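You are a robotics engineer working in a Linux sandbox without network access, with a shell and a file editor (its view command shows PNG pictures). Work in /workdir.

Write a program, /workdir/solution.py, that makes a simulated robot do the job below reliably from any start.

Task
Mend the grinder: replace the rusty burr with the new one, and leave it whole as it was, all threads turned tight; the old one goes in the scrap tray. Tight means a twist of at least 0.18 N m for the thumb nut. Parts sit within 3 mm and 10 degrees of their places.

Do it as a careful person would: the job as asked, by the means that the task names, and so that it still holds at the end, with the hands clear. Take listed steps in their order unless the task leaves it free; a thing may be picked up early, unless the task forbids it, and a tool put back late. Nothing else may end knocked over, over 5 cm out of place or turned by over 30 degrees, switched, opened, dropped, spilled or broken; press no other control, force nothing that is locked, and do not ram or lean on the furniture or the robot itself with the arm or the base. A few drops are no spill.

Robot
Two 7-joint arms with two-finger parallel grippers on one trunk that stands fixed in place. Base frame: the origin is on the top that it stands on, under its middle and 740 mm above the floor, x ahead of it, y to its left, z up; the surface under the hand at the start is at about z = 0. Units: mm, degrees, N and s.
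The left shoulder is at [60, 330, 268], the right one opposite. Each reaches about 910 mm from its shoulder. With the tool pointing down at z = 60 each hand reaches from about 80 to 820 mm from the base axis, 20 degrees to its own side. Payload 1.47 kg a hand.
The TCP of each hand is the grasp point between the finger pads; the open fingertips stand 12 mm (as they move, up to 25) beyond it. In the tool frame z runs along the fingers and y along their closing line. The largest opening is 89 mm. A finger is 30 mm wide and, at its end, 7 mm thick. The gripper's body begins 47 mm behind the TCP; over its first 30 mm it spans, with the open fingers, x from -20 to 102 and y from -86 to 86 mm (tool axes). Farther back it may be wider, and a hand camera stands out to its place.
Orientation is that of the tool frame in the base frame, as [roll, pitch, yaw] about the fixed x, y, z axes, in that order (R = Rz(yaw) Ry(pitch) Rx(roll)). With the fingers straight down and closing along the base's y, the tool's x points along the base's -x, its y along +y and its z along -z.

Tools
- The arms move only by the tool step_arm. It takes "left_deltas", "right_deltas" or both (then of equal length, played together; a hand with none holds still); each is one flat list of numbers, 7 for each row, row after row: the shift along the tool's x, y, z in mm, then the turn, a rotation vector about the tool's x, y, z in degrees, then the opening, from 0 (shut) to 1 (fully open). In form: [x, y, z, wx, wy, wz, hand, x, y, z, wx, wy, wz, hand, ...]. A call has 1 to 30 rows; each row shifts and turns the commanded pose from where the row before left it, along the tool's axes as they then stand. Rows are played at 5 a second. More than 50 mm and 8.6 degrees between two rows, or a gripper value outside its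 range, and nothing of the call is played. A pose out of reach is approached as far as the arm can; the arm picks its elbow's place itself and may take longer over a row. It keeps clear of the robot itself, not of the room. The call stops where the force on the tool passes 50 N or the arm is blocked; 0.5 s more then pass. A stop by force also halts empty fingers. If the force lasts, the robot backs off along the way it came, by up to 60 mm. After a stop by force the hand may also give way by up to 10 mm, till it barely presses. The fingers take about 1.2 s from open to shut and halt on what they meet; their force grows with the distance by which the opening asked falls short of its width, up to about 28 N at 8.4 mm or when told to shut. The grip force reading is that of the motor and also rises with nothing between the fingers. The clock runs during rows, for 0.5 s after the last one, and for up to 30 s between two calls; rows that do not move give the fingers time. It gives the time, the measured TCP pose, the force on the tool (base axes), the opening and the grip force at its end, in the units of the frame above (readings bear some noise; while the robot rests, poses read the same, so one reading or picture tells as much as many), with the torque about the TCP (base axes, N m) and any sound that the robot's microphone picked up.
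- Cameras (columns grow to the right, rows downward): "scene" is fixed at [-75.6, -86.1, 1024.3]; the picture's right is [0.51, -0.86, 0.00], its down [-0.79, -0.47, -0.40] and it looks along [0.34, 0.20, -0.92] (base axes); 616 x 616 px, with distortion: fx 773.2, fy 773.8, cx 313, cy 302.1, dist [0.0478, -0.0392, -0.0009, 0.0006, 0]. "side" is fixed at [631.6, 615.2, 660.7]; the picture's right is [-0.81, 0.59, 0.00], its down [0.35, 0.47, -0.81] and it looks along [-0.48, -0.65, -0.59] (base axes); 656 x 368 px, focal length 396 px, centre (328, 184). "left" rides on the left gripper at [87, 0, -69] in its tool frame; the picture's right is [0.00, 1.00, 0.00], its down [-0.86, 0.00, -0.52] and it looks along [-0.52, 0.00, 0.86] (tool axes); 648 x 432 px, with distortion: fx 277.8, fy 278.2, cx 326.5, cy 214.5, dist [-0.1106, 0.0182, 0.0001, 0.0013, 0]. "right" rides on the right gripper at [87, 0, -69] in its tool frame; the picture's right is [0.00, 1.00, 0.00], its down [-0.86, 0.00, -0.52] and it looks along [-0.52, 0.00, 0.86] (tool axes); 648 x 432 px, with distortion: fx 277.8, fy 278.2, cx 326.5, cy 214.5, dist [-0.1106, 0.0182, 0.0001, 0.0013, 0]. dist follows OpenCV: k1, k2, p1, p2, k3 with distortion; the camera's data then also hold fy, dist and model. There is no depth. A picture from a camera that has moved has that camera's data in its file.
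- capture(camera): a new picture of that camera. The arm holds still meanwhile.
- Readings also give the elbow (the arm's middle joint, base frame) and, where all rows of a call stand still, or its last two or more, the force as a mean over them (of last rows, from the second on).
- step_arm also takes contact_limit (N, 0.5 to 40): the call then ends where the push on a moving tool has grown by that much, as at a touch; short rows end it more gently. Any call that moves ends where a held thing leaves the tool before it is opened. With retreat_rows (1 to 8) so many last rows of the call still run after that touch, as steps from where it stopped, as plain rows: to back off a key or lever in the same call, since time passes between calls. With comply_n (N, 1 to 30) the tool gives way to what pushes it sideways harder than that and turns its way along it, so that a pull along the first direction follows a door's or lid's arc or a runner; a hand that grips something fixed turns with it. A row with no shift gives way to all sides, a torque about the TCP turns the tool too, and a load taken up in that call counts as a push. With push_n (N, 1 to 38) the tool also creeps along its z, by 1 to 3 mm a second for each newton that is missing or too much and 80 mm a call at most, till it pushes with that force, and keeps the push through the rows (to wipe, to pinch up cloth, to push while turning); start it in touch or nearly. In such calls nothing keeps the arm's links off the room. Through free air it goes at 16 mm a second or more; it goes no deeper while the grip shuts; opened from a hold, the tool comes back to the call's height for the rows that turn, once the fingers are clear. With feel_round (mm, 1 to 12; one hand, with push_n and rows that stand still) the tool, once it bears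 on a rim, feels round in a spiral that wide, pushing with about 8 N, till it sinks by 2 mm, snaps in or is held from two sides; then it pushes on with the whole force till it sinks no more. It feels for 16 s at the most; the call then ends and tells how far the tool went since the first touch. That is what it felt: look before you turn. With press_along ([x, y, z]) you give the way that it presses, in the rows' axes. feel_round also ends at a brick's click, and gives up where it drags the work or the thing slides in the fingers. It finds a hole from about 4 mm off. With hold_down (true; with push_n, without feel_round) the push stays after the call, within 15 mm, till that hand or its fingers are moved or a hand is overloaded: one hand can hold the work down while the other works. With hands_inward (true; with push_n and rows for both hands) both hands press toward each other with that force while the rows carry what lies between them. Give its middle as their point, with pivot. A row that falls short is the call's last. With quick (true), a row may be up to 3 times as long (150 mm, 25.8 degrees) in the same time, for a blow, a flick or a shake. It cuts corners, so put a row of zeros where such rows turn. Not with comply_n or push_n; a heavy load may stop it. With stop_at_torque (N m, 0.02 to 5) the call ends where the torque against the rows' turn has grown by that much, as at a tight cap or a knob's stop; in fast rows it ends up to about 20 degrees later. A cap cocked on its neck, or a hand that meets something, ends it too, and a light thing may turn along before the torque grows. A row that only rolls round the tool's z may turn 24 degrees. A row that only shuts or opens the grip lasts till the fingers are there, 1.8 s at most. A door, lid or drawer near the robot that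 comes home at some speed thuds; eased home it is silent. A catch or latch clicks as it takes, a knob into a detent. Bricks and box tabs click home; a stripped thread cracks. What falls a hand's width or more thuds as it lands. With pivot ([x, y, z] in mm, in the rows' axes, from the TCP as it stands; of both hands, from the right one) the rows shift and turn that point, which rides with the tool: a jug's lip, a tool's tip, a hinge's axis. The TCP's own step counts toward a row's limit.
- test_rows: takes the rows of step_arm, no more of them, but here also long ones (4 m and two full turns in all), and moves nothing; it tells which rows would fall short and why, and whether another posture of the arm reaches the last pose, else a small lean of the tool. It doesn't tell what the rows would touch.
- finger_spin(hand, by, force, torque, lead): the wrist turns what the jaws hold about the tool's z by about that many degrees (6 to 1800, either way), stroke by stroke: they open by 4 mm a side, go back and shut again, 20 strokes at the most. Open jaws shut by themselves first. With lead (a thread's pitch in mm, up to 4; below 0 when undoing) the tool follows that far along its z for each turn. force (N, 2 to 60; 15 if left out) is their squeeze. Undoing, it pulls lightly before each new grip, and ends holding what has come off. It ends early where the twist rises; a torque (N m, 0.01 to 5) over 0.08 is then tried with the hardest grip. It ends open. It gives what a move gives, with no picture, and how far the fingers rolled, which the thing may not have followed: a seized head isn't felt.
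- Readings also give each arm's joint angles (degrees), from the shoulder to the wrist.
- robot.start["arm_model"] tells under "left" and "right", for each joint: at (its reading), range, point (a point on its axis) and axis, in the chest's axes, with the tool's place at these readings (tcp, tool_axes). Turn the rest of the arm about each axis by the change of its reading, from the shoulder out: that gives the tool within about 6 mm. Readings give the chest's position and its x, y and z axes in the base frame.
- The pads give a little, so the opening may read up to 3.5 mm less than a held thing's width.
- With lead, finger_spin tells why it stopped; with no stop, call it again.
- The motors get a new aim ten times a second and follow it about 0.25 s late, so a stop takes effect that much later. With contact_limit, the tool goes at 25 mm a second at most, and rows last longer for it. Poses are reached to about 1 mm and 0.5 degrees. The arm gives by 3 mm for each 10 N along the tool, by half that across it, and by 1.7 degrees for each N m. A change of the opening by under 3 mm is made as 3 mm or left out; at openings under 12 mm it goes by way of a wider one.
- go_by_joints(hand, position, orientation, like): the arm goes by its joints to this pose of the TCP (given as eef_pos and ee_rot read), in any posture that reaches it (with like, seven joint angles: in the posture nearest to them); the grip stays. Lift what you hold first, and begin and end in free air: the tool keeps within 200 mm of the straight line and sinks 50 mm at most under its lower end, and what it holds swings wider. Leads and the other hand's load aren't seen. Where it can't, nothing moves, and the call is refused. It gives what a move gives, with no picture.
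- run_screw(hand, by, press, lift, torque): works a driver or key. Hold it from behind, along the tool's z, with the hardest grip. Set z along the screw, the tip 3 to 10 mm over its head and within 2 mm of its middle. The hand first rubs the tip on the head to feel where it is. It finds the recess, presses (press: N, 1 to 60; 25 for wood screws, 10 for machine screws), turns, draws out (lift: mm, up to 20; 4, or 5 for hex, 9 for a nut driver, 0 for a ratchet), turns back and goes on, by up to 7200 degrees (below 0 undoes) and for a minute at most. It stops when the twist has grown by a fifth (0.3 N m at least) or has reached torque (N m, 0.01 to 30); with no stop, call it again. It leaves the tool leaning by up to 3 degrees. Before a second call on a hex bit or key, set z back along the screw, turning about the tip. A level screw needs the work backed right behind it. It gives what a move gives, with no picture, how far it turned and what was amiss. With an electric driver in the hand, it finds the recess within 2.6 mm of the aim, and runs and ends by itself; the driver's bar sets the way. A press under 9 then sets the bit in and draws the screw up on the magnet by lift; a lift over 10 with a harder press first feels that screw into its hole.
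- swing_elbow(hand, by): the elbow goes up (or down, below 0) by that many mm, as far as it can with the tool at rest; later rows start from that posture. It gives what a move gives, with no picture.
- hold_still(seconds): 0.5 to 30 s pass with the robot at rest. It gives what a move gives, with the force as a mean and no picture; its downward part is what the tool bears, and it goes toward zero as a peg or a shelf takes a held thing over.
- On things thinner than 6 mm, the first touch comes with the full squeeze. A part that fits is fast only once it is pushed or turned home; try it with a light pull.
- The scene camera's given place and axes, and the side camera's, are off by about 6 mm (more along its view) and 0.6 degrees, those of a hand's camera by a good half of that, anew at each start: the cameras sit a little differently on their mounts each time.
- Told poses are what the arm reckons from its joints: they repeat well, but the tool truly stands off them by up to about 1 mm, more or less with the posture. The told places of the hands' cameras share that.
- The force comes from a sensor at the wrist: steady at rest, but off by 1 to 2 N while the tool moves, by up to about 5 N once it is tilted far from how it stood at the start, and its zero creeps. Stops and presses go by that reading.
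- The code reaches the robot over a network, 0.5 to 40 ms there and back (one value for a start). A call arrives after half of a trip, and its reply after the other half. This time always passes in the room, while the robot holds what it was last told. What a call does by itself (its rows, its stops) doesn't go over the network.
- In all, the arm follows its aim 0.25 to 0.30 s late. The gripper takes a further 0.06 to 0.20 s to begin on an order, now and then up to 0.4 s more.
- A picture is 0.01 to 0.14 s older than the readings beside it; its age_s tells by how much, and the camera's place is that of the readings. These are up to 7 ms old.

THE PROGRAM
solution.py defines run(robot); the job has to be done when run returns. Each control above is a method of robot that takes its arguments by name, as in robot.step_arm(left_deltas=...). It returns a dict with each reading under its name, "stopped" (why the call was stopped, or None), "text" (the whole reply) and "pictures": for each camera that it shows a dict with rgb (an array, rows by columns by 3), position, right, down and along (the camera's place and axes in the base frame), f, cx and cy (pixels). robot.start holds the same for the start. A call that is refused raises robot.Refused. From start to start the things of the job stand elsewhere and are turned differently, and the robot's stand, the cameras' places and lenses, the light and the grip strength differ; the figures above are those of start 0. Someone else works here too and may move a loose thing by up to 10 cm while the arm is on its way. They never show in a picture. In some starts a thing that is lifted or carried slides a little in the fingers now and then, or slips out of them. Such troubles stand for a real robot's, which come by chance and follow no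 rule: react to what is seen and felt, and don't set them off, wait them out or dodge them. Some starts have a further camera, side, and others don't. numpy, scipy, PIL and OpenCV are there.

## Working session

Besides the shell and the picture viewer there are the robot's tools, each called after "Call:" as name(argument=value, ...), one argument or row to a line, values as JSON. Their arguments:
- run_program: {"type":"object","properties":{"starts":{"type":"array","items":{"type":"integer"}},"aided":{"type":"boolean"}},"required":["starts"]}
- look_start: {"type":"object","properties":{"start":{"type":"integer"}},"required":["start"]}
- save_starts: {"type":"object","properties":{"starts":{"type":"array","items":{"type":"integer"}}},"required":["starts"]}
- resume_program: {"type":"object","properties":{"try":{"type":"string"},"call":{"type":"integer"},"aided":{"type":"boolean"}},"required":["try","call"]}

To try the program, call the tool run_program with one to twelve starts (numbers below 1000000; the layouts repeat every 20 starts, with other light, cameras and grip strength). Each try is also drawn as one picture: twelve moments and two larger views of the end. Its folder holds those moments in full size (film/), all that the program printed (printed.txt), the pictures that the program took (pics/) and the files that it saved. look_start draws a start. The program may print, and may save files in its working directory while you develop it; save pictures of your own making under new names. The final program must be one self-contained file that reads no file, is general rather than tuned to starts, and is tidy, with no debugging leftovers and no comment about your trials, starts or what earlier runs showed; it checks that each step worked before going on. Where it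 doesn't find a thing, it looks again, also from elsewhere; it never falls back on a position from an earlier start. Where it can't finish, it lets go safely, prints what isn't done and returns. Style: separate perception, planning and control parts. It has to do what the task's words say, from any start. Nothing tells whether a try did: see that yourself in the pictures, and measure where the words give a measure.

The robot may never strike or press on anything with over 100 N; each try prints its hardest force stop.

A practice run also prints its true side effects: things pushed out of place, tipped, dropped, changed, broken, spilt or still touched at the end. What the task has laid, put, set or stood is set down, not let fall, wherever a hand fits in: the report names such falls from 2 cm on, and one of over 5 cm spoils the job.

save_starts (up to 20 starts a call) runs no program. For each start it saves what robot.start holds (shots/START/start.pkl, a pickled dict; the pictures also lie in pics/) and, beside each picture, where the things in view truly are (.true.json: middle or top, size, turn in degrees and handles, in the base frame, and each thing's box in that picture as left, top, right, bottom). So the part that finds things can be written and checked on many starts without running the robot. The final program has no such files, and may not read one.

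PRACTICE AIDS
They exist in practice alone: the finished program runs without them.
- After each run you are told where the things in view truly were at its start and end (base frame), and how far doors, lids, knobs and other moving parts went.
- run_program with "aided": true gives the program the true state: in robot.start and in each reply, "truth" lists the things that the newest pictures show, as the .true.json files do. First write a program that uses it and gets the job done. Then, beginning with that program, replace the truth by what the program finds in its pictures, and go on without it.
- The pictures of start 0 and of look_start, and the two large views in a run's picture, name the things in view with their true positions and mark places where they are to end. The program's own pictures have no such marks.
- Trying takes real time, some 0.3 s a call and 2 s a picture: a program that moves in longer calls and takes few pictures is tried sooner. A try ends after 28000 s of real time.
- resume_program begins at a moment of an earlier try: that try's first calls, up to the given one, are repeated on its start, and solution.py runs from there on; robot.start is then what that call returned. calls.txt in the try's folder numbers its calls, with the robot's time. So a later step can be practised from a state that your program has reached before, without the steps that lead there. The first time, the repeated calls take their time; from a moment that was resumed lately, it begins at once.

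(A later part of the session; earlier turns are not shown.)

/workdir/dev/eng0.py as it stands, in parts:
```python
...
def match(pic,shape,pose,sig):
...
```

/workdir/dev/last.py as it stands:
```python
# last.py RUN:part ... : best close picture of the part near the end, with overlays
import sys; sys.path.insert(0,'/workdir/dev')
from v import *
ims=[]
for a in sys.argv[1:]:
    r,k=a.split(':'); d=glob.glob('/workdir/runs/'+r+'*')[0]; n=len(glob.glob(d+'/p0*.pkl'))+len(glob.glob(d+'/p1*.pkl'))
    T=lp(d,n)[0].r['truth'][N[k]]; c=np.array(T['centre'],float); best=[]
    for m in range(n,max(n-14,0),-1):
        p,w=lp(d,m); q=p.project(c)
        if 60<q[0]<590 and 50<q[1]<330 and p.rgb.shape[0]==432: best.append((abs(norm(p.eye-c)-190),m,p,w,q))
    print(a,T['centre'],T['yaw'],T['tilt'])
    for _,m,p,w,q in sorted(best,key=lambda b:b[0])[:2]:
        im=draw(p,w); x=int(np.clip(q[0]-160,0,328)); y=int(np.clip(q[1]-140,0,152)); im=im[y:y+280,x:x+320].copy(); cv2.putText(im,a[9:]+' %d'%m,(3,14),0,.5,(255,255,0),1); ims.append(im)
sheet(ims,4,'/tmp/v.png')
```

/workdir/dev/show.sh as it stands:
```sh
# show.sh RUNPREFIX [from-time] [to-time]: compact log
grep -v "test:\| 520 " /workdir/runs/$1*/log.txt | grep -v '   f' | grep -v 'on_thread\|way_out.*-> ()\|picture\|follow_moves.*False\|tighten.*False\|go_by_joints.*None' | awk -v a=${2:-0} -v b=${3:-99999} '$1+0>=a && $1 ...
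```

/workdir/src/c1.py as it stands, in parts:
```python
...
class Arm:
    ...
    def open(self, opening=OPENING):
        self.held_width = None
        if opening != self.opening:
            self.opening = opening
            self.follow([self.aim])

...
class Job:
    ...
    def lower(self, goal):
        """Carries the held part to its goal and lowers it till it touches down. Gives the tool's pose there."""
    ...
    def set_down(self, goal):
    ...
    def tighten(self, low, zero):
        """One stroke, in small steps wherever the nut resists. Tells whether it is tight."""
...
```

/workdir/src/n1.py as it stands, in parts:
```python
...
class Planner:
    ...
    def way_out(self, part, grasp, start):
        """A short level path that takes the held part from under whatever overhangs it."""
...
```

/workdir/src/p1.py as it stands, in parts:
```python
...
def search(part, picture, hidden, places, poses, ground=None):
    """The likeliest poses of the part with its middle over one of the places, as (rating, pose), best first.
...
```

```bash
cd /workdir; for r in 037_start147 037_start101; do grep -n "plan crank seat" runs/$r/log.txt | tail -1; t=$(grep "plan crank seat" runs/$r/log.txt | tail -1 | awk '{print $1}'); awk -v a=$t '$1+0>=a && $1+0<=a+45' runs/$r/log.txt | grep -v "test:\|picture\|follow_moves\|confirm [lrts]" | cut -c1-235 | sed 's/ cpu[0-9.]*//; s/-0\.0/0/g; s/\.0 / /g' | head -34; done
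```

```text
673: 772.4 plan crank seat [268.6 -141.8 61.1 y90 t120] -> Plan(seat hold[0.0 -0.0 27.0 y-0 l0] w22+17 n18) cpu0.1
 772.4    f1  [267.7 -142.7 61.1 y-90 l60] err [-0.9 -0.9 -0. ] F [-0.9 -0.2  0. ] Tz -0.14 w 44.8 J [ 19.  -4. -16.]  
 772.4 confirm crank pic88 [189.6 -93.4 0 y0 t0] -> [189.1 -94.3 0 y-0 t0] 0.70 true-seen [-0.3 -1.5  0. ] yaw 0 tilt 0
 772.4 set_down aside -> None
 772.4 plan crank seat [268.6 -141.8 61.1 y90 t120] -> Plan(seat hold[0 0 27 y-0 l0] w22+17 n18)
 777.5    f18  [188.3 -94.9 72.5 y-0 l0] err [-0.8 -0.6  0.5] F [0.6 0.6 0.4] Tz 0.01 w 44.8 J [ 24. -29.  44.]  
 778.4    f1  [188.2 -95 72.3 y-0 l0] err [-0.9 -0.7  0.3] F [0.2 0.4 0.3] Tz 0.01 w 38.7 J [ 24. -29.  44.]  
 778.4 confirm crank pic89 [189.1 -94.3 0 y-0 t0] -> [187.8 -95.4 0 y0 t0] 0.83 true-seen [ 1.1 -0.7  0. ] yaw 0 tilt 0
 779.7    f1  [186.8 -96.3 57.1 y0 l0] err [-1.  -0.9  0.1] F [0.5 0.3 0.4] Tz 0.01 w 38.7 J [ 24. -25.  46.]  
 780.4    f1  [187.9 -94.9 57.5 y-0 l0] err [0.1 0.5 0.5] F [0.4 0.3 0.3] Tz 0 w 38.7 J [ 23. -25.  46.]  
 782.4    f7 {'contact_limit': 6} [188.2 -94.8 27.2 y-0 l0] err [0.4 0.6 0.2] F [0.3 0.5 0.5] Tz 0 w 38.7 J [ 19. -15.  51.]  
 783.7    f1  [188.2 -94.8 27.2 y-0 l0] err [0.4 0.6 0.2] F [0.3 0.3 0.5] Tz 0.02 w 22.1 J [ 19. -15.  51.]  
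 783.7 pick crank Plan(seat hold[0 0 27 y-0 l0] w22+17 n18) -> True
 783.7 way_out crank  [187.8 -95.4 27 y-180 t180] -> ()
 783.7    f0 {'contact_limit': 10} [188.2 -94.8 27.2 y-0 l0] err  F [0.3 0.3 0.5] Tz 0.02 w 22.1 J [ 19. -15.  51.]  true-believed [ 1.1 -0.1 -0.4] tilt 0 yaw 0.0
 787.2    f14  [270.3 70.5 213.8 y-90 l0] err [0.6 0.2 0.8] F [ 0.1  0.8 -0.4] Tz 0.01 w 22.1 J [-24. -20.  80.]  true-believed [-0.3 -0.8 -0.7] tilt 1 yaw -90.0
 787.2 carry seat -> [269.7 70.3 177 y90 t180]
 787.9    f1  [269.6 70.4 212.5 y-90 l0] err [-0.1  0.1 -0.5] F [ 0.2  0.5 -0.4] Tz 0.01 w 22.1 J [-25. -20.  81.]  true-believed [ 0.3 -0.7 -0.6] tilt 0 yaw -90.0
 790.8    f11 {'contact_limit': 5} [270.3 70.4 177.2 y-90 l0] err [0.6 0.1 6.2] F [-0.1  0.1  0.8] Tz 0.02 w 22.1 J [-31. -19.  89.] stopped in row 11 (right hand): the force on the tool changed by as mu true-believed [-0.4 -1.7 -0.4] 
 791.9    f1  [270.3 70.4 177.2 y-90 l0] err [0.6 0.1 0. ] F [0.4 0.7 0.7] Tz 0.02 w 39 J [-31. -19.  89.]  true-believed [-0.4 -3.7 -4.4] tilt 8 yaw -90.0
 793.7    f6  [269.4 70.4 250.1 y-90 l0] err [-0.3  0.1 -0.1] F [0.3 0.4 0.1] Tz 0.01 w 39 J [-20. -20.  75.]  
 794.6    f1  [269.8 70 250.4 y-90 l0] err [ 0.1 -0.3  0.2] F [0.1 0.4 0.2] Tz 0.01 w 44.5 J [-20. -20.  75.]  
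 794.6 sighting_on_spindle crank pic90 -> (0.59 [269.8 71.8 148.9 y-90 t2])
 794.6 insert -> None
 794.6 plan thumb nut seat [269.7 70.3 250.2 y90 t180] -> Plan(aside hold[-6.2 -4.1 -13.4 y-135 l160] w27+9 n20)
 801.3    f20  [263.7 364.8 73.9 y152 l20] err [ 0.9 -1.1 -2.1] F [-0.4  0.5  0.1] Tz 04 w 44.5 J [-72. -62. 128.]  
 802.5    f1  [264.1 365.2 75 y152 l20] err [ 1.3 -0.7 -1. ] F [-0.2  0.4  0.2] Tz 01 w 36.5 J [-72. -62. 128.]  
 802.5 pick thumb nut Plan(aside hold[-6.2 -4.1 -13.4 y-135 l160] w27+9 n20) -> False
 803.8    f1  [264.1 365.2 75 y152 l20] err [ 1.3 -0.7 -1. ] F [-0.2  0.2  0.2] Tz 01 w 44.5 J [-72. -62. 128.]  
 806.3    f43  [263.1 365.4 370.1 y152 l20] err [-196.9  695.4  -29.9] F [-0.2  0.3  0.3] Tz 02 w 44.5 J [-94. -56. 121.]  
 809.6    f12  [404.5 -39.7 398.6 y-140 l0] err [-0.2  1.  -1.4] F [0.1 0.8 0.4] Tz 0 w 44.5 J [-36. -12.  66.]  
 812.6 go_by_joints right None
 812.6 park -> True
 812.6 plan thumb nut seat [370 -560 400 y-37 t180] -> Plan(aside hold[-6.4 -4.1 -13.6 y-135 l160] w27+9 n50)
420: 475.0 plan crank seat [274.8 -71.8 63.8 y75 t120] -> Plan(seat hold[0.0 -0.0 27.0 y0 l0] w22+17 n19) cpu0.2
 475    f1  [274.9 -72.2 63.6 y-105 l60] err [ 0.1 -0.4 -0.2] F [0.9 0.4 1.2] Tz 0.09 w 44.9 J [ 34.  42. -16.]  
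 475 confirm crank pic36 [208.4 -23 0 y-0 t0] -> [209.4 -19.2 0 y-1 t0] 0.65 true-seen [-0.5 -1.   0. ] yaw -1 tilt 0
 475 set_down aside -> None
 475 plan crank seat [274.8 -71.8 63.8 y75 t120] -> Plan(seat hold[0 0 27 y0 l0] w22+17 n19)
 480.1    f19  [209 -20.2 72.1 y-1 l0] err [-0.4 -1.   0.1] F [-0.3 -0.2  0. ] Tz 0.02 w 44.9 J [ 78.  18. -17.]  
 481    f1  [208.9 -20.3 71.9 y-1 l0] err [-0.5 -1.1 -0.1] F [-0.4 -0.4  0.1] Tz 0.01 w 38.8 J [ 78.  18. -16.]  
 481 confirm crank pic37 [209.4 -19.2 0 y-1 t0] -> [207.3 -20.4 0 y-1 t0] 0.87 true-seen [1.6 0.2 0. ] yaw -1 tilt 0
 481 sightings scrap tray pic37 [ 222.8 -185.5   -0. ] 130 True -> ((0.23 [231.1 -196.6 0 y176 t0]) (0.19 [217.7 -128.3 0 y90 t0]) (0.18 [239.6 -185.7 0 y14 t0]))
 483.3    f1  [207 -21.7 56.9 y-1 l0] err [-0.3 -1.3 -0.1] F [-0.4 -0.7  0.1] Tz 0.01 w 38.8 J [ 81.  20. -20.]  
 484    f1  [207.5 -19.9 57.4 y-1 l0] err [0.2 0.5 0.4] F [-0.7 -0.9  0. ] Tz 0.01 w 38.8 J [ 80.  21. -19.]  
 484.8    f1  [206.5 -20.7 56.8 y-1 l0] err [-0.8 -0.3 -0.2] F [-0.3 -0.5  0.1] Tz 0 w 38.8 J [ 83.  20. -23.]  
 485.6    f1  [207.7 -20.2 56.8 y-1 l0] err [ 0.4  0.2 -0.2] F [-0.4 -0.4 -0.2] Tz 0.01 w 38.8 J [ 85.  21. -26.]  
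 487.4    f6 {'contact_limit': 6} [207.4 -20.5 26.7 y-1 l0] err [ 0.1 -0.1 -0.3] F [-0.5 -0.4  0. ] Tz 0.01 w 38.8 J [ 85.  26. -27.]  
 488.8    f1  [207.4 -20.5 26.7 y-1 l0] err [ 0.1 -0.1 -0.3] F [-0.5 -0.4  0.1] Tz 0.01 w 22.4 J [ 85.  26. -27.]  
 488.8 pick crank Plan(seat hold[0 0 27 y0 l0] w22+17 n19) -> True
 488.8 way_out crank  [207.3 -20.4 27 y179 t180] -> ()
 488.8    f0 {'contact_limit': 10} [207.4 -20.5 26.7 y-1 l0] err  F [-0.5 -0.4  0.1] Tz 0.01 w 22.4 J [ 85.  26. -27.]  true-believed [1.6 0.1 0.4] tilt 0 yaw -1.0
 492.2    f14  [170.5 120.7 212.9 y-90 l0] err [ 0.9  0.  -0.1] F [-0.6 -0.6 -0.7] Tz 0.01 w 22.4 J [106.  37. -50.]  true-believed [-0.5 -1.7  0.3] tilt 0 yaw -90.0
 492.2 carry seat -> [169.6 120.7 177 y90 t180]
 493    f1  [168.7 121.2 213.4 y-90 l0] err [-0.9  0.5  0.4] F [-0.7 -0.1 -0.5] Tz 0 w 22.4 J [106.  38. -50.]  true-believed [ 0.3 -2.2  0.4] tilt 0 yaw -90.0
 493.8    f1  [169 120.8 213 y-90 l0] err [-0.6  0.1 -0. ] F [-0.5 -0.3 -0.7] Tz 0 w 22.4 J [106.  37. -50.]  true-believed [ 0.2 -1.8  0.1] tilt 0 yaw -91.0
 494.6    f1  [170.4 119.8 212.6 y-90 l0] err [ 0.8 -0.9 -0.4] F [-0.4 -0.4 -0.8] Tz 0.01 w 22.4 J [106.  37. -50.]  true-believed [-1.1 -1.8  0.3] tilt 0 yaw -91.0
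 497.5    f11 {'contact_limit': 5} [170.5 120.6 176.9 y-90 l0] err [ 0.9 -0.1  5.9] F [-0.6 -0.1  0.7] Tz 0.01 w 22.4 J [106.  38. -49.] stopped in row 11 (right hand): the force on the tool changed by as mu true-believed [-0.3 -1.6  0
 498.7    f1  [170.5 120.6 176.8 y-90 l0] err [ 0.9 -0.1 -0.1] F [-0.5 -0.4  0.2] Tz 0.01 w 39.1 J [106.  39. -49.]  true-believed [-0.3 -2.6 -3.8] tilt 8 yaw -90.0
 500.5    f6  [170.5 119.9 249.8 y-90 l0] err [ 0.9 -0.8 -0.1] F [-0.2 -0.4 -0.1] Tz 0 w 39.1 J [106.  37. -52.]  
 501.5    f1  [170.6 119.9 249.7 y-90 l0] err [ 1.  -0.8 -0.2] F [-0.4 -0.5  0.1] Tz 0.01 w 44.5 J [105.  37. -52.]  
 501.5 sighting_on_spindle crank pic38 -> (0.61 [169.4 121.9 149.5 y-89 t3])
 501.5 insert -> None
 501.5 plan thumb nut seat [169.6 120.7 249.9 y90 t180] -> Plan(seat hold[0 0 27 y-90 l0] w27+17 n9)
 504.9    f9  [329.5 64.8 72 y-90 l0] err [ 0.3 -1.7 -1. ] F [-0.6  0.4  0.2] Tz 0 w 44.5 J [ 81.  48. -43.]  
 506.1    f1  [329.1 63.5 57.7 y-90 l0] err [ 0.2 -1.8 -0.3] F [-0.6 -0.2  0. ] Tz 0.01 w 44.5 J [ 81.  49. -43.]  
 506.9    f1  [329.2 65.2 57.3 y-90 l0] err [ 0.3 -0.1 -0.7] F [-0.4 -0.6  0.1] Tz 0.01 w 44.5 J [ 81.  49. -43.]  
 508.9    f7 {'contact_limit': 6} [329.3 65.6 27.8 y-90 l0] err [ 0.4  0.3 -0.2] F [-0.4 -0.5  0.1] Tz 0.01 w 44.5 J [ 80.  52. -41.]  
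 510.1    f1  [329.3 65.6 27.7 y-90 l0] err [ 0.4  0.3 -0.3] F [-0.2 -0.3  0.3] Tz 0 w 28.9 J [ 80.  52. -41.]  
```

```bash
cd /workdir; cat > dev/s2.sh <<'E'
# s2.sh RUN t0 t1 : main events and stopped moves
awk -v a=${2:-0} -v b=${3:-99999} '$1+0>=a && $1+0<=b' /workdir/runs/$1*/log.txt | grep -v "test:\|picture\|follow_moves\|reconcile\| sightings\|way_out.*-> ()\|on_thread\|tighten.*False\|free_hand\|go_by_joints.*None\|lower.*->\|set_down.*RAISED\|find .*-> None" | awk '!/^ *[0-9.]+    f/ || (/stopped/ && !/asked|as mu/)' | awk '!/ confirm / || /None/ || ENVIRON["C"]' | sed 's/ cpu[0-9.]*//; s/-0\.0/0/g; s/\.[0-9]\([] ]\)/\1/g; s/  */ /g' | cut -c1-${W:-170}
E
C=1 bash dev/s2.sh 037_start147 795 1000 | grep -v "confirm [lrcsn]"| head -48
```

```text
 802 confirm thumb nut pic91 [267 384 19 y-167 t153] -> [270 388 19 y-167 t152] 0.76 true-seen [-0 -0 -0] yaw 163 tilt 153
 802 pick thumb nut Plan(aside hold[-6 -4 -13 y-135 l160] w27+9 n20) -> False
 812 park -> True
 812 plan thumb nut seat [370 -560 400 y-37 t180] -> Plan(aside hold[-6 -4 -13 y-135 l160] w27+9 n50)
 824 pick thumb nut Plan(aside hold[-6 -4 -13 y-135 l160] w27+9 n50) RAISED OutOfReach('the arm was stopped (out of reach)')
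 826 plan thumb nut seat [305 328 406 y-31 t160] -> Plan(aside hold[-6 -4 -13 y-135 l160] w27+9 n9)
 832 confirm thumb nut pic92 [270 388 19 y-167 t152] -> [271 388 18 y-167 t152] 0.77 true-seen [-0 -0 -0] yaw 163 tilt 153
 836 pick thumb nut Plan(aside hold[-6 -4 -13 y-135 l160] w27+9 n9) -> True
 848 carry aside -> [193 -89 27 y105 t125]
 857 confirm thumb nut pic94 [192 -78 16 y0 t105] -> [197 -82 15 y-2 t99] 0.66 true-seen [ 1. -0 0] yaw -87 tilt 90
 857 set_down aside -> None
 865 park -> True
 865 plan thumb nut seat [370 -560 400 y-37 t180] -> Plan(aside hold[-18 -11 9 y-150 l80] w27+17 n26)
 872 confirm thumb nut pic95 [197 -82 15 y-2 t99] -> [197 -82 13 y-1 t93] 0.83 true-seen [ 0 -0 1. ] yaw -87 tilt 90
 877 pick thumb nut Plan(aside hold[-18 -11 9 y-150 l80] w27+17 n26) -> True
 880 HEARD ['heard: thud']
 881 DROPPED thumb nut aside 4 of 14
 881 lower aside RAISED Mishap('dropped on purpose')
 900 examine thumb nut [247 -28 13 y32 t89] -> (0.35 [253 -22 17 y137 t152])
 943 examine thumb nut [269 70 115 y-90 t0] -> (0.13 [306 65 141 y-178 t101])
 943 plan thumb nut seat [269 70 216 y162 t180] -> None
 958 park -> True
 958 plan thumb nut seat [370 -560 400 y-37 t180] -> None
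 963 park -> True
 967 swap_arms -> None
 982 calibrate -> (pic109 pic110 pic111)
 982 plan thumb nut aside [269 70 250 y-1 t180] -> Plan(aside hold[-8 -3 -7 y143 l147] w31+17 ROUGH n20)
 991 confirm thumb nut pic113 [253 -22 17 y137 t152] -> [253 -23 18 y138 t152] 0.73 true-seen [-0 0 0] yaw -91 tilt 153
 992 f1 [249 -47 75 y60 l17] err [ -1 -11 17] F [-0 -0 -0] Tz 02 w 48 J [25. 18. 46.] stopped in row 1 (left hand): the force on the tool passed its limit a 
 992 pick thumb nut Plan(aside hold[-8 -3 -7 y143 l147] w31+17 ROUGH n20) RAISED Mishap('the arm was stopped (stopped in row 1 (left hand): the force on the tool passed i
```

```bash
cd /workdir; awk '$1+0>=509 && $1+0<=560' runs/037_start101/log.txt | grep -v "picture\|follow_moves\|confirm [lrcsn]" | sed 's/ cpu[0-9.]*//; s/-0\.0/0/g; s/\.0 / /g; s/  */ /g; s/true-bel.*//' | cut -c1-210 | awk '!/test:/ || c++<4' | head -30
```

```text
 510.1 f1 [329.3 65.6 27.7 y-90 l0] err [ 0.4 0.3 -0.3] F [-0.2 -0.3 0.3] Tz 0 w 28.9 J [ 80. 52. -41.] 
 510.1 pick thumb nut Plan(seat hold[0 0 27 y-90 l0] w27+17 n9) -> True
 510.1 way_out thumb nut [328.9 65.3 28 y90 t180] -> ()
 510.1 f0 {'contact_limit': 10} [329.3 65.6 27.7 y-90 l0] err F [-0.2 -0.3 0.3] Tz 0 w 28.9 J [ 80. 52. -41.] 
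 510.1 test: right hand would fall short: row 11, 12, 13, 14, 15, 16 (row 11: joint 6, 7 at its end (1 is at the shoulder); short by 13 mm and 7 degrees; another posture of the arm re
 510.1 test: ort: row 14, 15, 16, 17, 18, 19, 20, 21, 22, 23, 24, 25, 26 (row 14: joint 6, 7 at its end (1 is at the shoulder); short by 2 mm and 8 degrees; another posture of the arm rea
 510.1 test: right hand would fall short: row 19, 20, 21, 22, 23, 24, 25 (row 19: joint 6, 7 at its end (1 is at the shoulder); short by 0 mm and 7 degrees; another posture of the arm rea
 510.1 test: ort: row 17, 18, 19, 20, 21, 22, 23, 24, 25, 26, 27, 28, 29 (row 17: joint 6, 7 at its end (1 is at the shoulder); short by 2 mm and 8 degrees; another posture of the arm rea
 512.9 f10 [170.2 121.3 212.7 y-135 l0] err [ 0.4 0.3 -0.3] F [-0.7 -0.5 -1.2] Tz 0.01 w 28.9 J [116. 50. -76.] 
 512.9 carry seat -> [169.8 121 191 y45 t180]
 512.9 stroke -> (-80 145)
 516.1 f8 [170 121 213 y41 l0] err [ 0.2 -0. -0. ] F [-0.4 -0.5 -0.6] Tz 0 w 28.9 J [ 99. 34. -37.] 
 517.3 f3 {'contact_limit': 4} [169.9 120.8 204.3 y41 l0] err [ 0.3 -0. -0.7] F [-0.3 -0.6 -0.4] Tz 0.01 w 28.9 J [ 99. 34. -36.] 
 526.2 f2 {'push_n': 6, 'feel_round': 5} [167.9 118.1 197.6 y41 l1] err [-1.7 -2.7 -7.4] F [-0.3 -0.6 0.3] Tz 04 w 27.9 J [100. 33. -37.] stopped in row 2 (right hand): it sank and bears again, or is held fro 
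 527 f1 [167.9 118.1 197.6 y41 l1] err [0. 0. 0.3] F [-0.4 -0.2 0.1] Tz 04 w 27.9 J [100. 33. -37.] 
 529.5 f10 {'stop_at_torque': 0.25} [171.9 121.6 197.3 y-144 l1] err [4. 3.5 0.6] F [ 8.9 11.1 -0.5] Tz 0 w 26.9 J [120. 62. -89.] 
 529.5 start_thread -80 145 RAISED OutOfReach('the arm was stopped (out of reach)')
 530.5 f44 {'contact_limit': 4} [171.9 121.6 197.3 y-144 l1] err [ 0. 0. 172.8] F [-0.2 -0.1 0.1] Tz 02 w 26.9 J [120. 62. -89.] stopped in row 2 (right hand): the force on the tool changed by as muc 
 531.4 f1 [171.9 121.6 197.3 y-144 l1] err [0. 0. 0.] F [-0.5 -0.4 0. ] Tz 0 w 39.1 J [120. 61. -89.] 
 533.1 f5 [171.9 120.9 242.1 y-129 l1] err [ 0.8 -0.1 -0.2] F [-0.4 -0.4 -0.1] Tz 0 w 39.1 J [118. 57. -89.] 
 534.1 f1 [171.2 120.2 242.1 y-129 l1] err [ 0.1 -0.8 -0.2] F [-0.4 -0.4 -0.2] Tz 0 w 44.5 J [118. 57. -89.] 
 534.1 free_hand -> None
 535.2 f1 [172.4 121 259.6 y-129 l0] err [ 0.2 -0.8 -0.4] F [-0.8 -0.5 -0.4] Tz 0 w 44.5 J [116. 55. -87.] 
 535.2 sighting_on_spindle thumb nut pic40 -> (0.81 [169.6 120.2 168.6 y-90 t1])
 535.2 find thumb nut -> None
 535.2 park -> False
 535.2 plan thumb nut seat [172.2 121.8 260 y51 t180] -> Plan(seat hold[0 0 27 y-45 l0] w27+17 n1)
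 537.6 f1 [170.5 119.4 240.8 y-135 l0] err [ 0.6 -0.2 0.2] F [-0.6 -0.2 0. ] Tz 0.01 w 44.5 J [118. 56. -88.] 
 538.3 f1 [170 119 225.3 y-135 l0] err [ 0.1 -0.7 -0.3] F [-0.3 -0.4 0. ] Tz 0 w 44.5 J [118. 57. -87.] 
 539.1 f1 [170.2 120.5 225.4 y-135 l1] err [ 0.3 0.8 -0.2] F [-0.3 -0.6 0. ] Tz 0.01 w 44.5 J [118. 57. -87.] 
```

```bash
cd /workdir; awk '$1=="535.2"' runs/037_start101/log.txt | grep "test:" | head -8 | cut -c30-220; python dev/v.py 037_start147 113 111; cp /tmp/v.png /tmp/a.png; python dev/last.py 037_start100:lid 037_start103:old 037_start118:old 037_start147:nut; python -c "
from PIL import Image
a=Image.open('/tmp/a.png'); b=Image.open('/tmp/v.png'); c=Image.new('RGB',(1296,a.height+b.height)); c.paste(a,(0,0)); c.paste(b,(0,a.height)); c.save('/tmp/v.png')"
```

```text
 would fall short: row 2, 3, 4 (row 2: joint 6, 7 at its end (1 is at the shoulder); short by 30.0 mm and 0.0 degrees; another posture of the arm re
 would fall short: row 2, 3, 4 (row 2: joint 6, 7 at its end (1 is at the shoulder); short by 30.0 mm and 0.0 degrees; another posture of the arm re
 would fall short: row 2, 3, 4 (row 2: joint 6, 7 at its end (1 is at the shoulder); short by 30.0 mm and 0.0 degrees; another posture of the arm re
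 would fall short: row 2, 3, 4 (row 2: joint 6, 7 at its end (1 is at the shoulder); short by 30.0 mm and 0.0 degrees; another posture of the arm re
 would fall short: row 18 (row 18: joint 6 at its end (1 is at the shoulder); short by 16.0 mm and 1.0 degrees; another posture of the arm reach
 would fall short: row 22 (row 22: joint 5, 6, 7 at its end (1 is at the shoulder); short by 10.0 mm and 1.0 degrees; another posture of the arm
 would fall short: row 14 (row 14: joint 6, 7 at its end (1 is at the shoulder); short by 29.0 mm and 4.0 degrees; another posture of the arm re
 would fall short: row 23 (row 23: joint 5, 6, 7 at its end (1 is at the shoulder); short by 14.0 mm and 1.0 degrees; another posture of the arm
037_start100:lid [392.0, -427.0, 22.0] -129.0 144
037_start103:old [260.0, 132.0, 108.0] -25.0 91
037_start118:old [389.0, -339.0, 22.0] -156.0 89
037_start147:nut [257.0, -26.0, 10.0] -91.0 153
```

View /tmp/v.png

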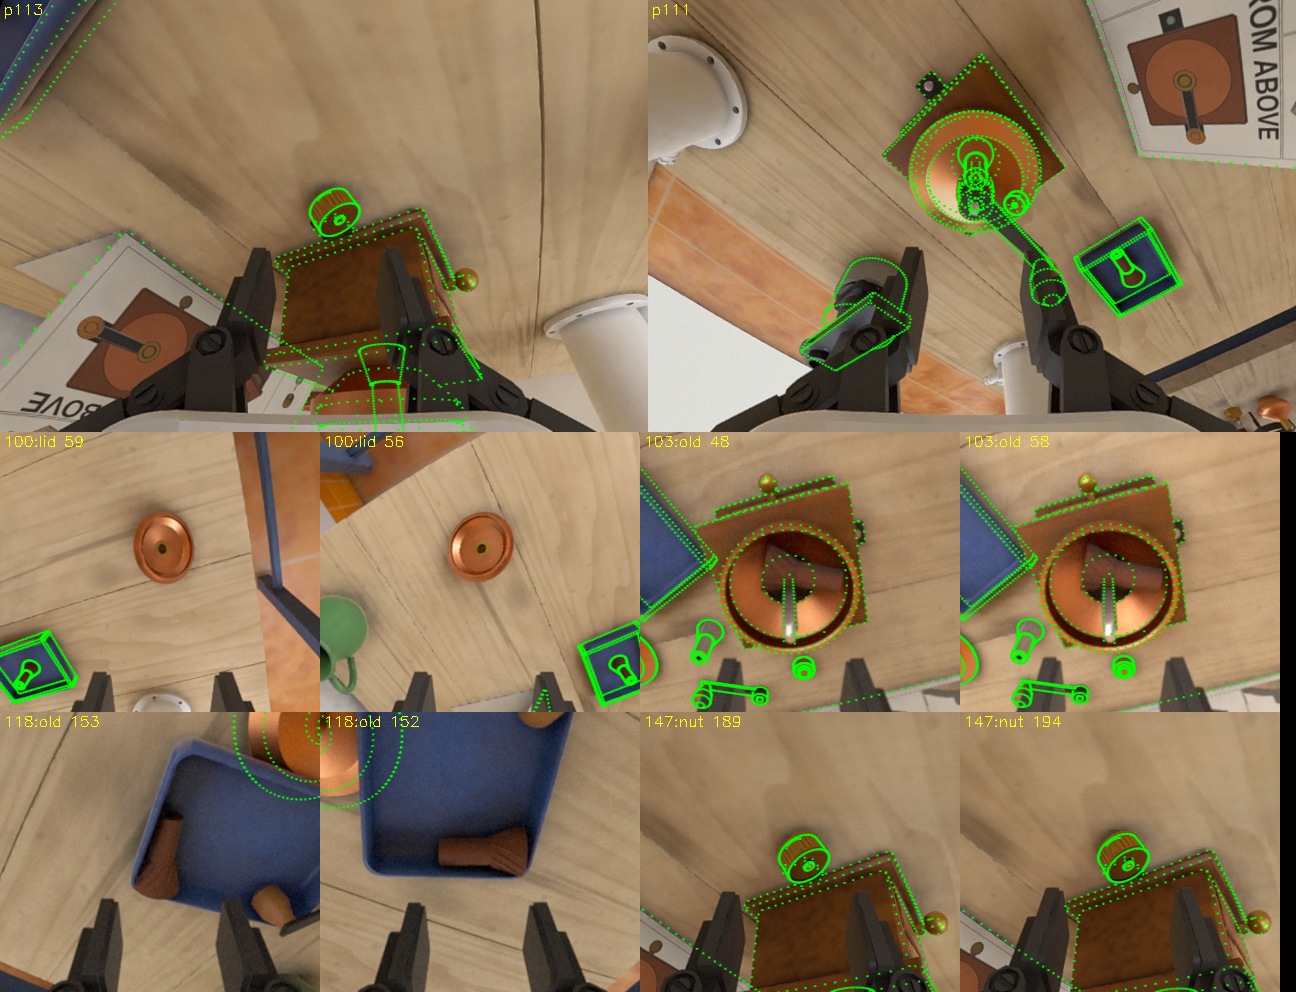

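```bash
cd /workdir; grep -n "DROPPED rusty" runs/037_start118/log.txt | cut -c1-80; t=$(grep "DROPPED rusty" runs/037_start118/log.txt | head -1 | awk '{print int($1)}'); awk -v a=$t '$1+0>=a-8 && $1+0<=a+150' runs/037_start118/log.txt | grep "tray\|pick\|examine\|DROPPED" | sed 's/ cpu[0-9.]*//; s/-0\.0/0/g; s/\.[0-9]\([] ]\)/\1/g; s/  */ /g; s/Plan(.*) ->/->/; s/Plan(.*) RA/RA/' | cut -c1-170 | head -36
```

```text
198: 275.9 DROPPED rusty burr tray 2 of 9
238: 309.4 DROPPED rusty burr tray 6 of 8
 267 pick rusty burr -> True
 275 DROPPED rusty burr tray 2 of 9
 275 lower tray RAISED Mishap('dropped on purpose')
 275 set_down tray RAISED Mishap('dropped on purpose')
 289 reconcile scrap tray (pic18 pic19) ([324 -75 0 y63 t0]) -> (0.33 [323 -75 0 y62 t0])
 289 examine rusty burr [269 52 15 y66 t96] -> (0.58 [268 52 18 y66 t100])
 289 plan rusty burr tray [258 26 128 y-39 t180] -> Plan(tray hold[-21 4 39 y-15 l88] w18+9 n18)
 305 pick rusty burr -> True
 309 DROPPED rusty burr tray 6 of 8
 309 lower tray RAISED Mishap('dropped on purpose')
 309 set_down tray RAISED Mishap('dropped on purpose')
 325 reconcile scrap tray (pic23 pic24 pic25) ([324 -75 0 y63 t0]) -> (0.36 [325 -78 0 y63 t0])
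 325 examine rusty burr [349 -129 21 y-5 t98] -> (0.77 [349 -129 21 y-5 t98])
 325 plan rusty burr tray [321 -127 123 y138 t180] -> Plan(aside hold[-17 -1 41 y154 l98] w29+17 ROUGH n4)
 332 confirm scrap tray pic26 [324 -75 0 y63 t0] -> None 0.33 
 332 sightings scrap tray pic26 [324 -75 -0. ] 130 True -> ((0.27 [329 -76 0 y68 t0]) (0.22 [319 -91 0 y61 t0]) (0.20 [319 -70 0 y75 t0]))
 337 pick rusty burr RAISED Mishap('the fingers met something')
 350 reconcile scrap tray (pic28 pic29 pic30) ([324 -75 0 y63 t0]) -> (0.38 [325 -78 0 y63 t0])
 350 examine rusty burr [350 -130 20 y-5 t97] -> (0.78 [349 -129 21 y-3 t98])
 350 plan rusty burr tray [323 -128 123 y-62 t180] -> Plan(aside hold[-17 -1 41 y-26 l98] w29+17 ROUGH n7)
 357 confirm scrap tray pic31 [324 -75 0 y63 t0] -> None 0.31 
 357 sightings scrap tray pic31 [324 -75 -0. ] 130 True -> ((0.28 [323 -76 0 y67 t0]) (0.20 [297 -77 0 y156 t0]) (0.18 [306 -70 0 y45 t0]))
 363 pick rusty burr RAISED Mishap('the fingers met something')
 376 reconcile scrap tray (pic33 pic34 pic35) ([324 -75 0 y63 t0]) -> (0.37 [324 -78 0 y63 t0])
 376 examine rusty burr [349 -129 20 y-5 t98] -> (0.76 [349 -130 20 y-3 t98])
 376 plan rusty burr tray [322 -127 123 y163 t180] -> Plan(aside hold[-18 -4 9 y50 l98] w44+17 ROUGH n17)
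 386 confirm scrap tray pic36 [324 -75 0 y63 t0] -> None 0.33 
 386 sightings scrap tray pic36 [324 -75 -0. ] 130 True -> ((0.37 [327 -78 0 y60 t0]) (0.22 [307 -74 0 y59 t0]) (0.20 [323 -66 0 y46 t0]))
 396 pick rusty burr -> True
 417 reconcile scrap tray (pic40 pic41) ([324 -75 0 y63 t0]) -> (0.02 [324 -75 0 y63 t0])
 417 examine rusty burr [348 -363 16 y-56 t97] -> (0.59 [351 -362 21 y118 t78])
 417 plan rusty burr tray [332 -340 119 y-152 t180] -> Plan(tray hold[-17 0 45 y-0 l88] w18+17 n13)
```

```bash
cd /workdir; cat > dev/slips.py <<'E'
import glob,re,sys
for f in sorted(glob.glob('/workdir/runs/*/log.txt')):
    if f.split('/')[3][:3]<sys.argv[1]: continue
    L=[l for l in open(f) if 'test:' not in l]; last=None; seen=-9
    for i,l in enumerate(L):
        if ' pick ' in l and '-> True' in l: last=i
        if 'slipped' in l and last is not None and float(l.split()[0])!=seen:
            seen=float(l.split()[0]); p0=[x for x in L[:last] if re.match(r' *[\d.]+ +f\d',x)][-1]; p1=[x for x in L[:i] if re.match(r' *[\d.]+ +f\d',x)][-1]
            g=lambda x:re.search(r'\[([-\d. ]+) y[-\d]+ l(\d+)',x).groups()
            nxt=[re.search(r'-> \((.*)\)',x).group(1) for x in L[i:] if ('examine' in x or 'sighting_on' in x) and '->' in x][:2]
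            print(f.split('/')[3],re.search(r'pick (\w+)',L[last]).group(1),l.split()[1],'dt%.1f'%(seen-float(L[last].split()[0])),g(p0),'->',g(p1)[0],nxt)
E
python dev/slips.py 026 | sed 's/\.[0-9]\([] '"'"']\)/\1/g' | cut -c1-200
```

```text
Traceback (most recent call last):
  File "/workdir/dev/slips.py", line 10, in <module>
    nxt=[re.search(r'-> \((.*)\)',x).group(1) for x in L[i:] if ('examine' in x or 'sighting_on' in x) and '->' in x][:2]
         ^^^^^^^^^^^^^^^^^^^^^^^^^^^^^^^^^
AttributeError: 'NoneType' object has no attribute 'group'
```

```bash
cd /workdir; ls; ls src dev; wc -l src/*; cat dev/build.sh
```

```text
dev
log.txt
pics
runs
shots
solution.py
src
start0
tmp
dev:
a1.py
a2.py
base.py
build.sh
crop.py
drop.py
e1.py
e10.py
e11.py
e12.py
e13.py
e14.py
e15.py
e2.py
e3.py
e4.py
e5.py
e6.py
e7.py
e8.py
e9.py
ed.py
eng0.py
h0.py
h1.py
last.py
lay.py
lib.py
pk2png.py
probe.py
s2.sh
sheet.py
show.sh
slips.py
t1.py
t10.py
t11.py
t12.py
t13.py
t14.py
t15.py
t16.py
t17.py
t18.py
t19.py
t2.py
t20.py
t3.py
t4.py
t5.py
t6.py
t7.py
t8.py
t9.py
tail.py
v.py

src:
c1.py
g0.py
g1.py
m1.py
n1.py
p1.py
p2.py
s0.py
s1.py
  652 src/c1.py
   50 src/g0.py
   88 src/g1.py
  114 src/m1.py
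  423 src/n1.py
  255 src/p1.py
  199 src/p2.py
   83 src/s0.py
  105 src/s1.py
 1969 total
cd /workdir; cat src/g1.py src/s1.py src/m1.py src/p1.py src/p2.py src/n1.py src/c1.py "$@" > solution.py; python -c "import solution" && wc -l solution.py
```

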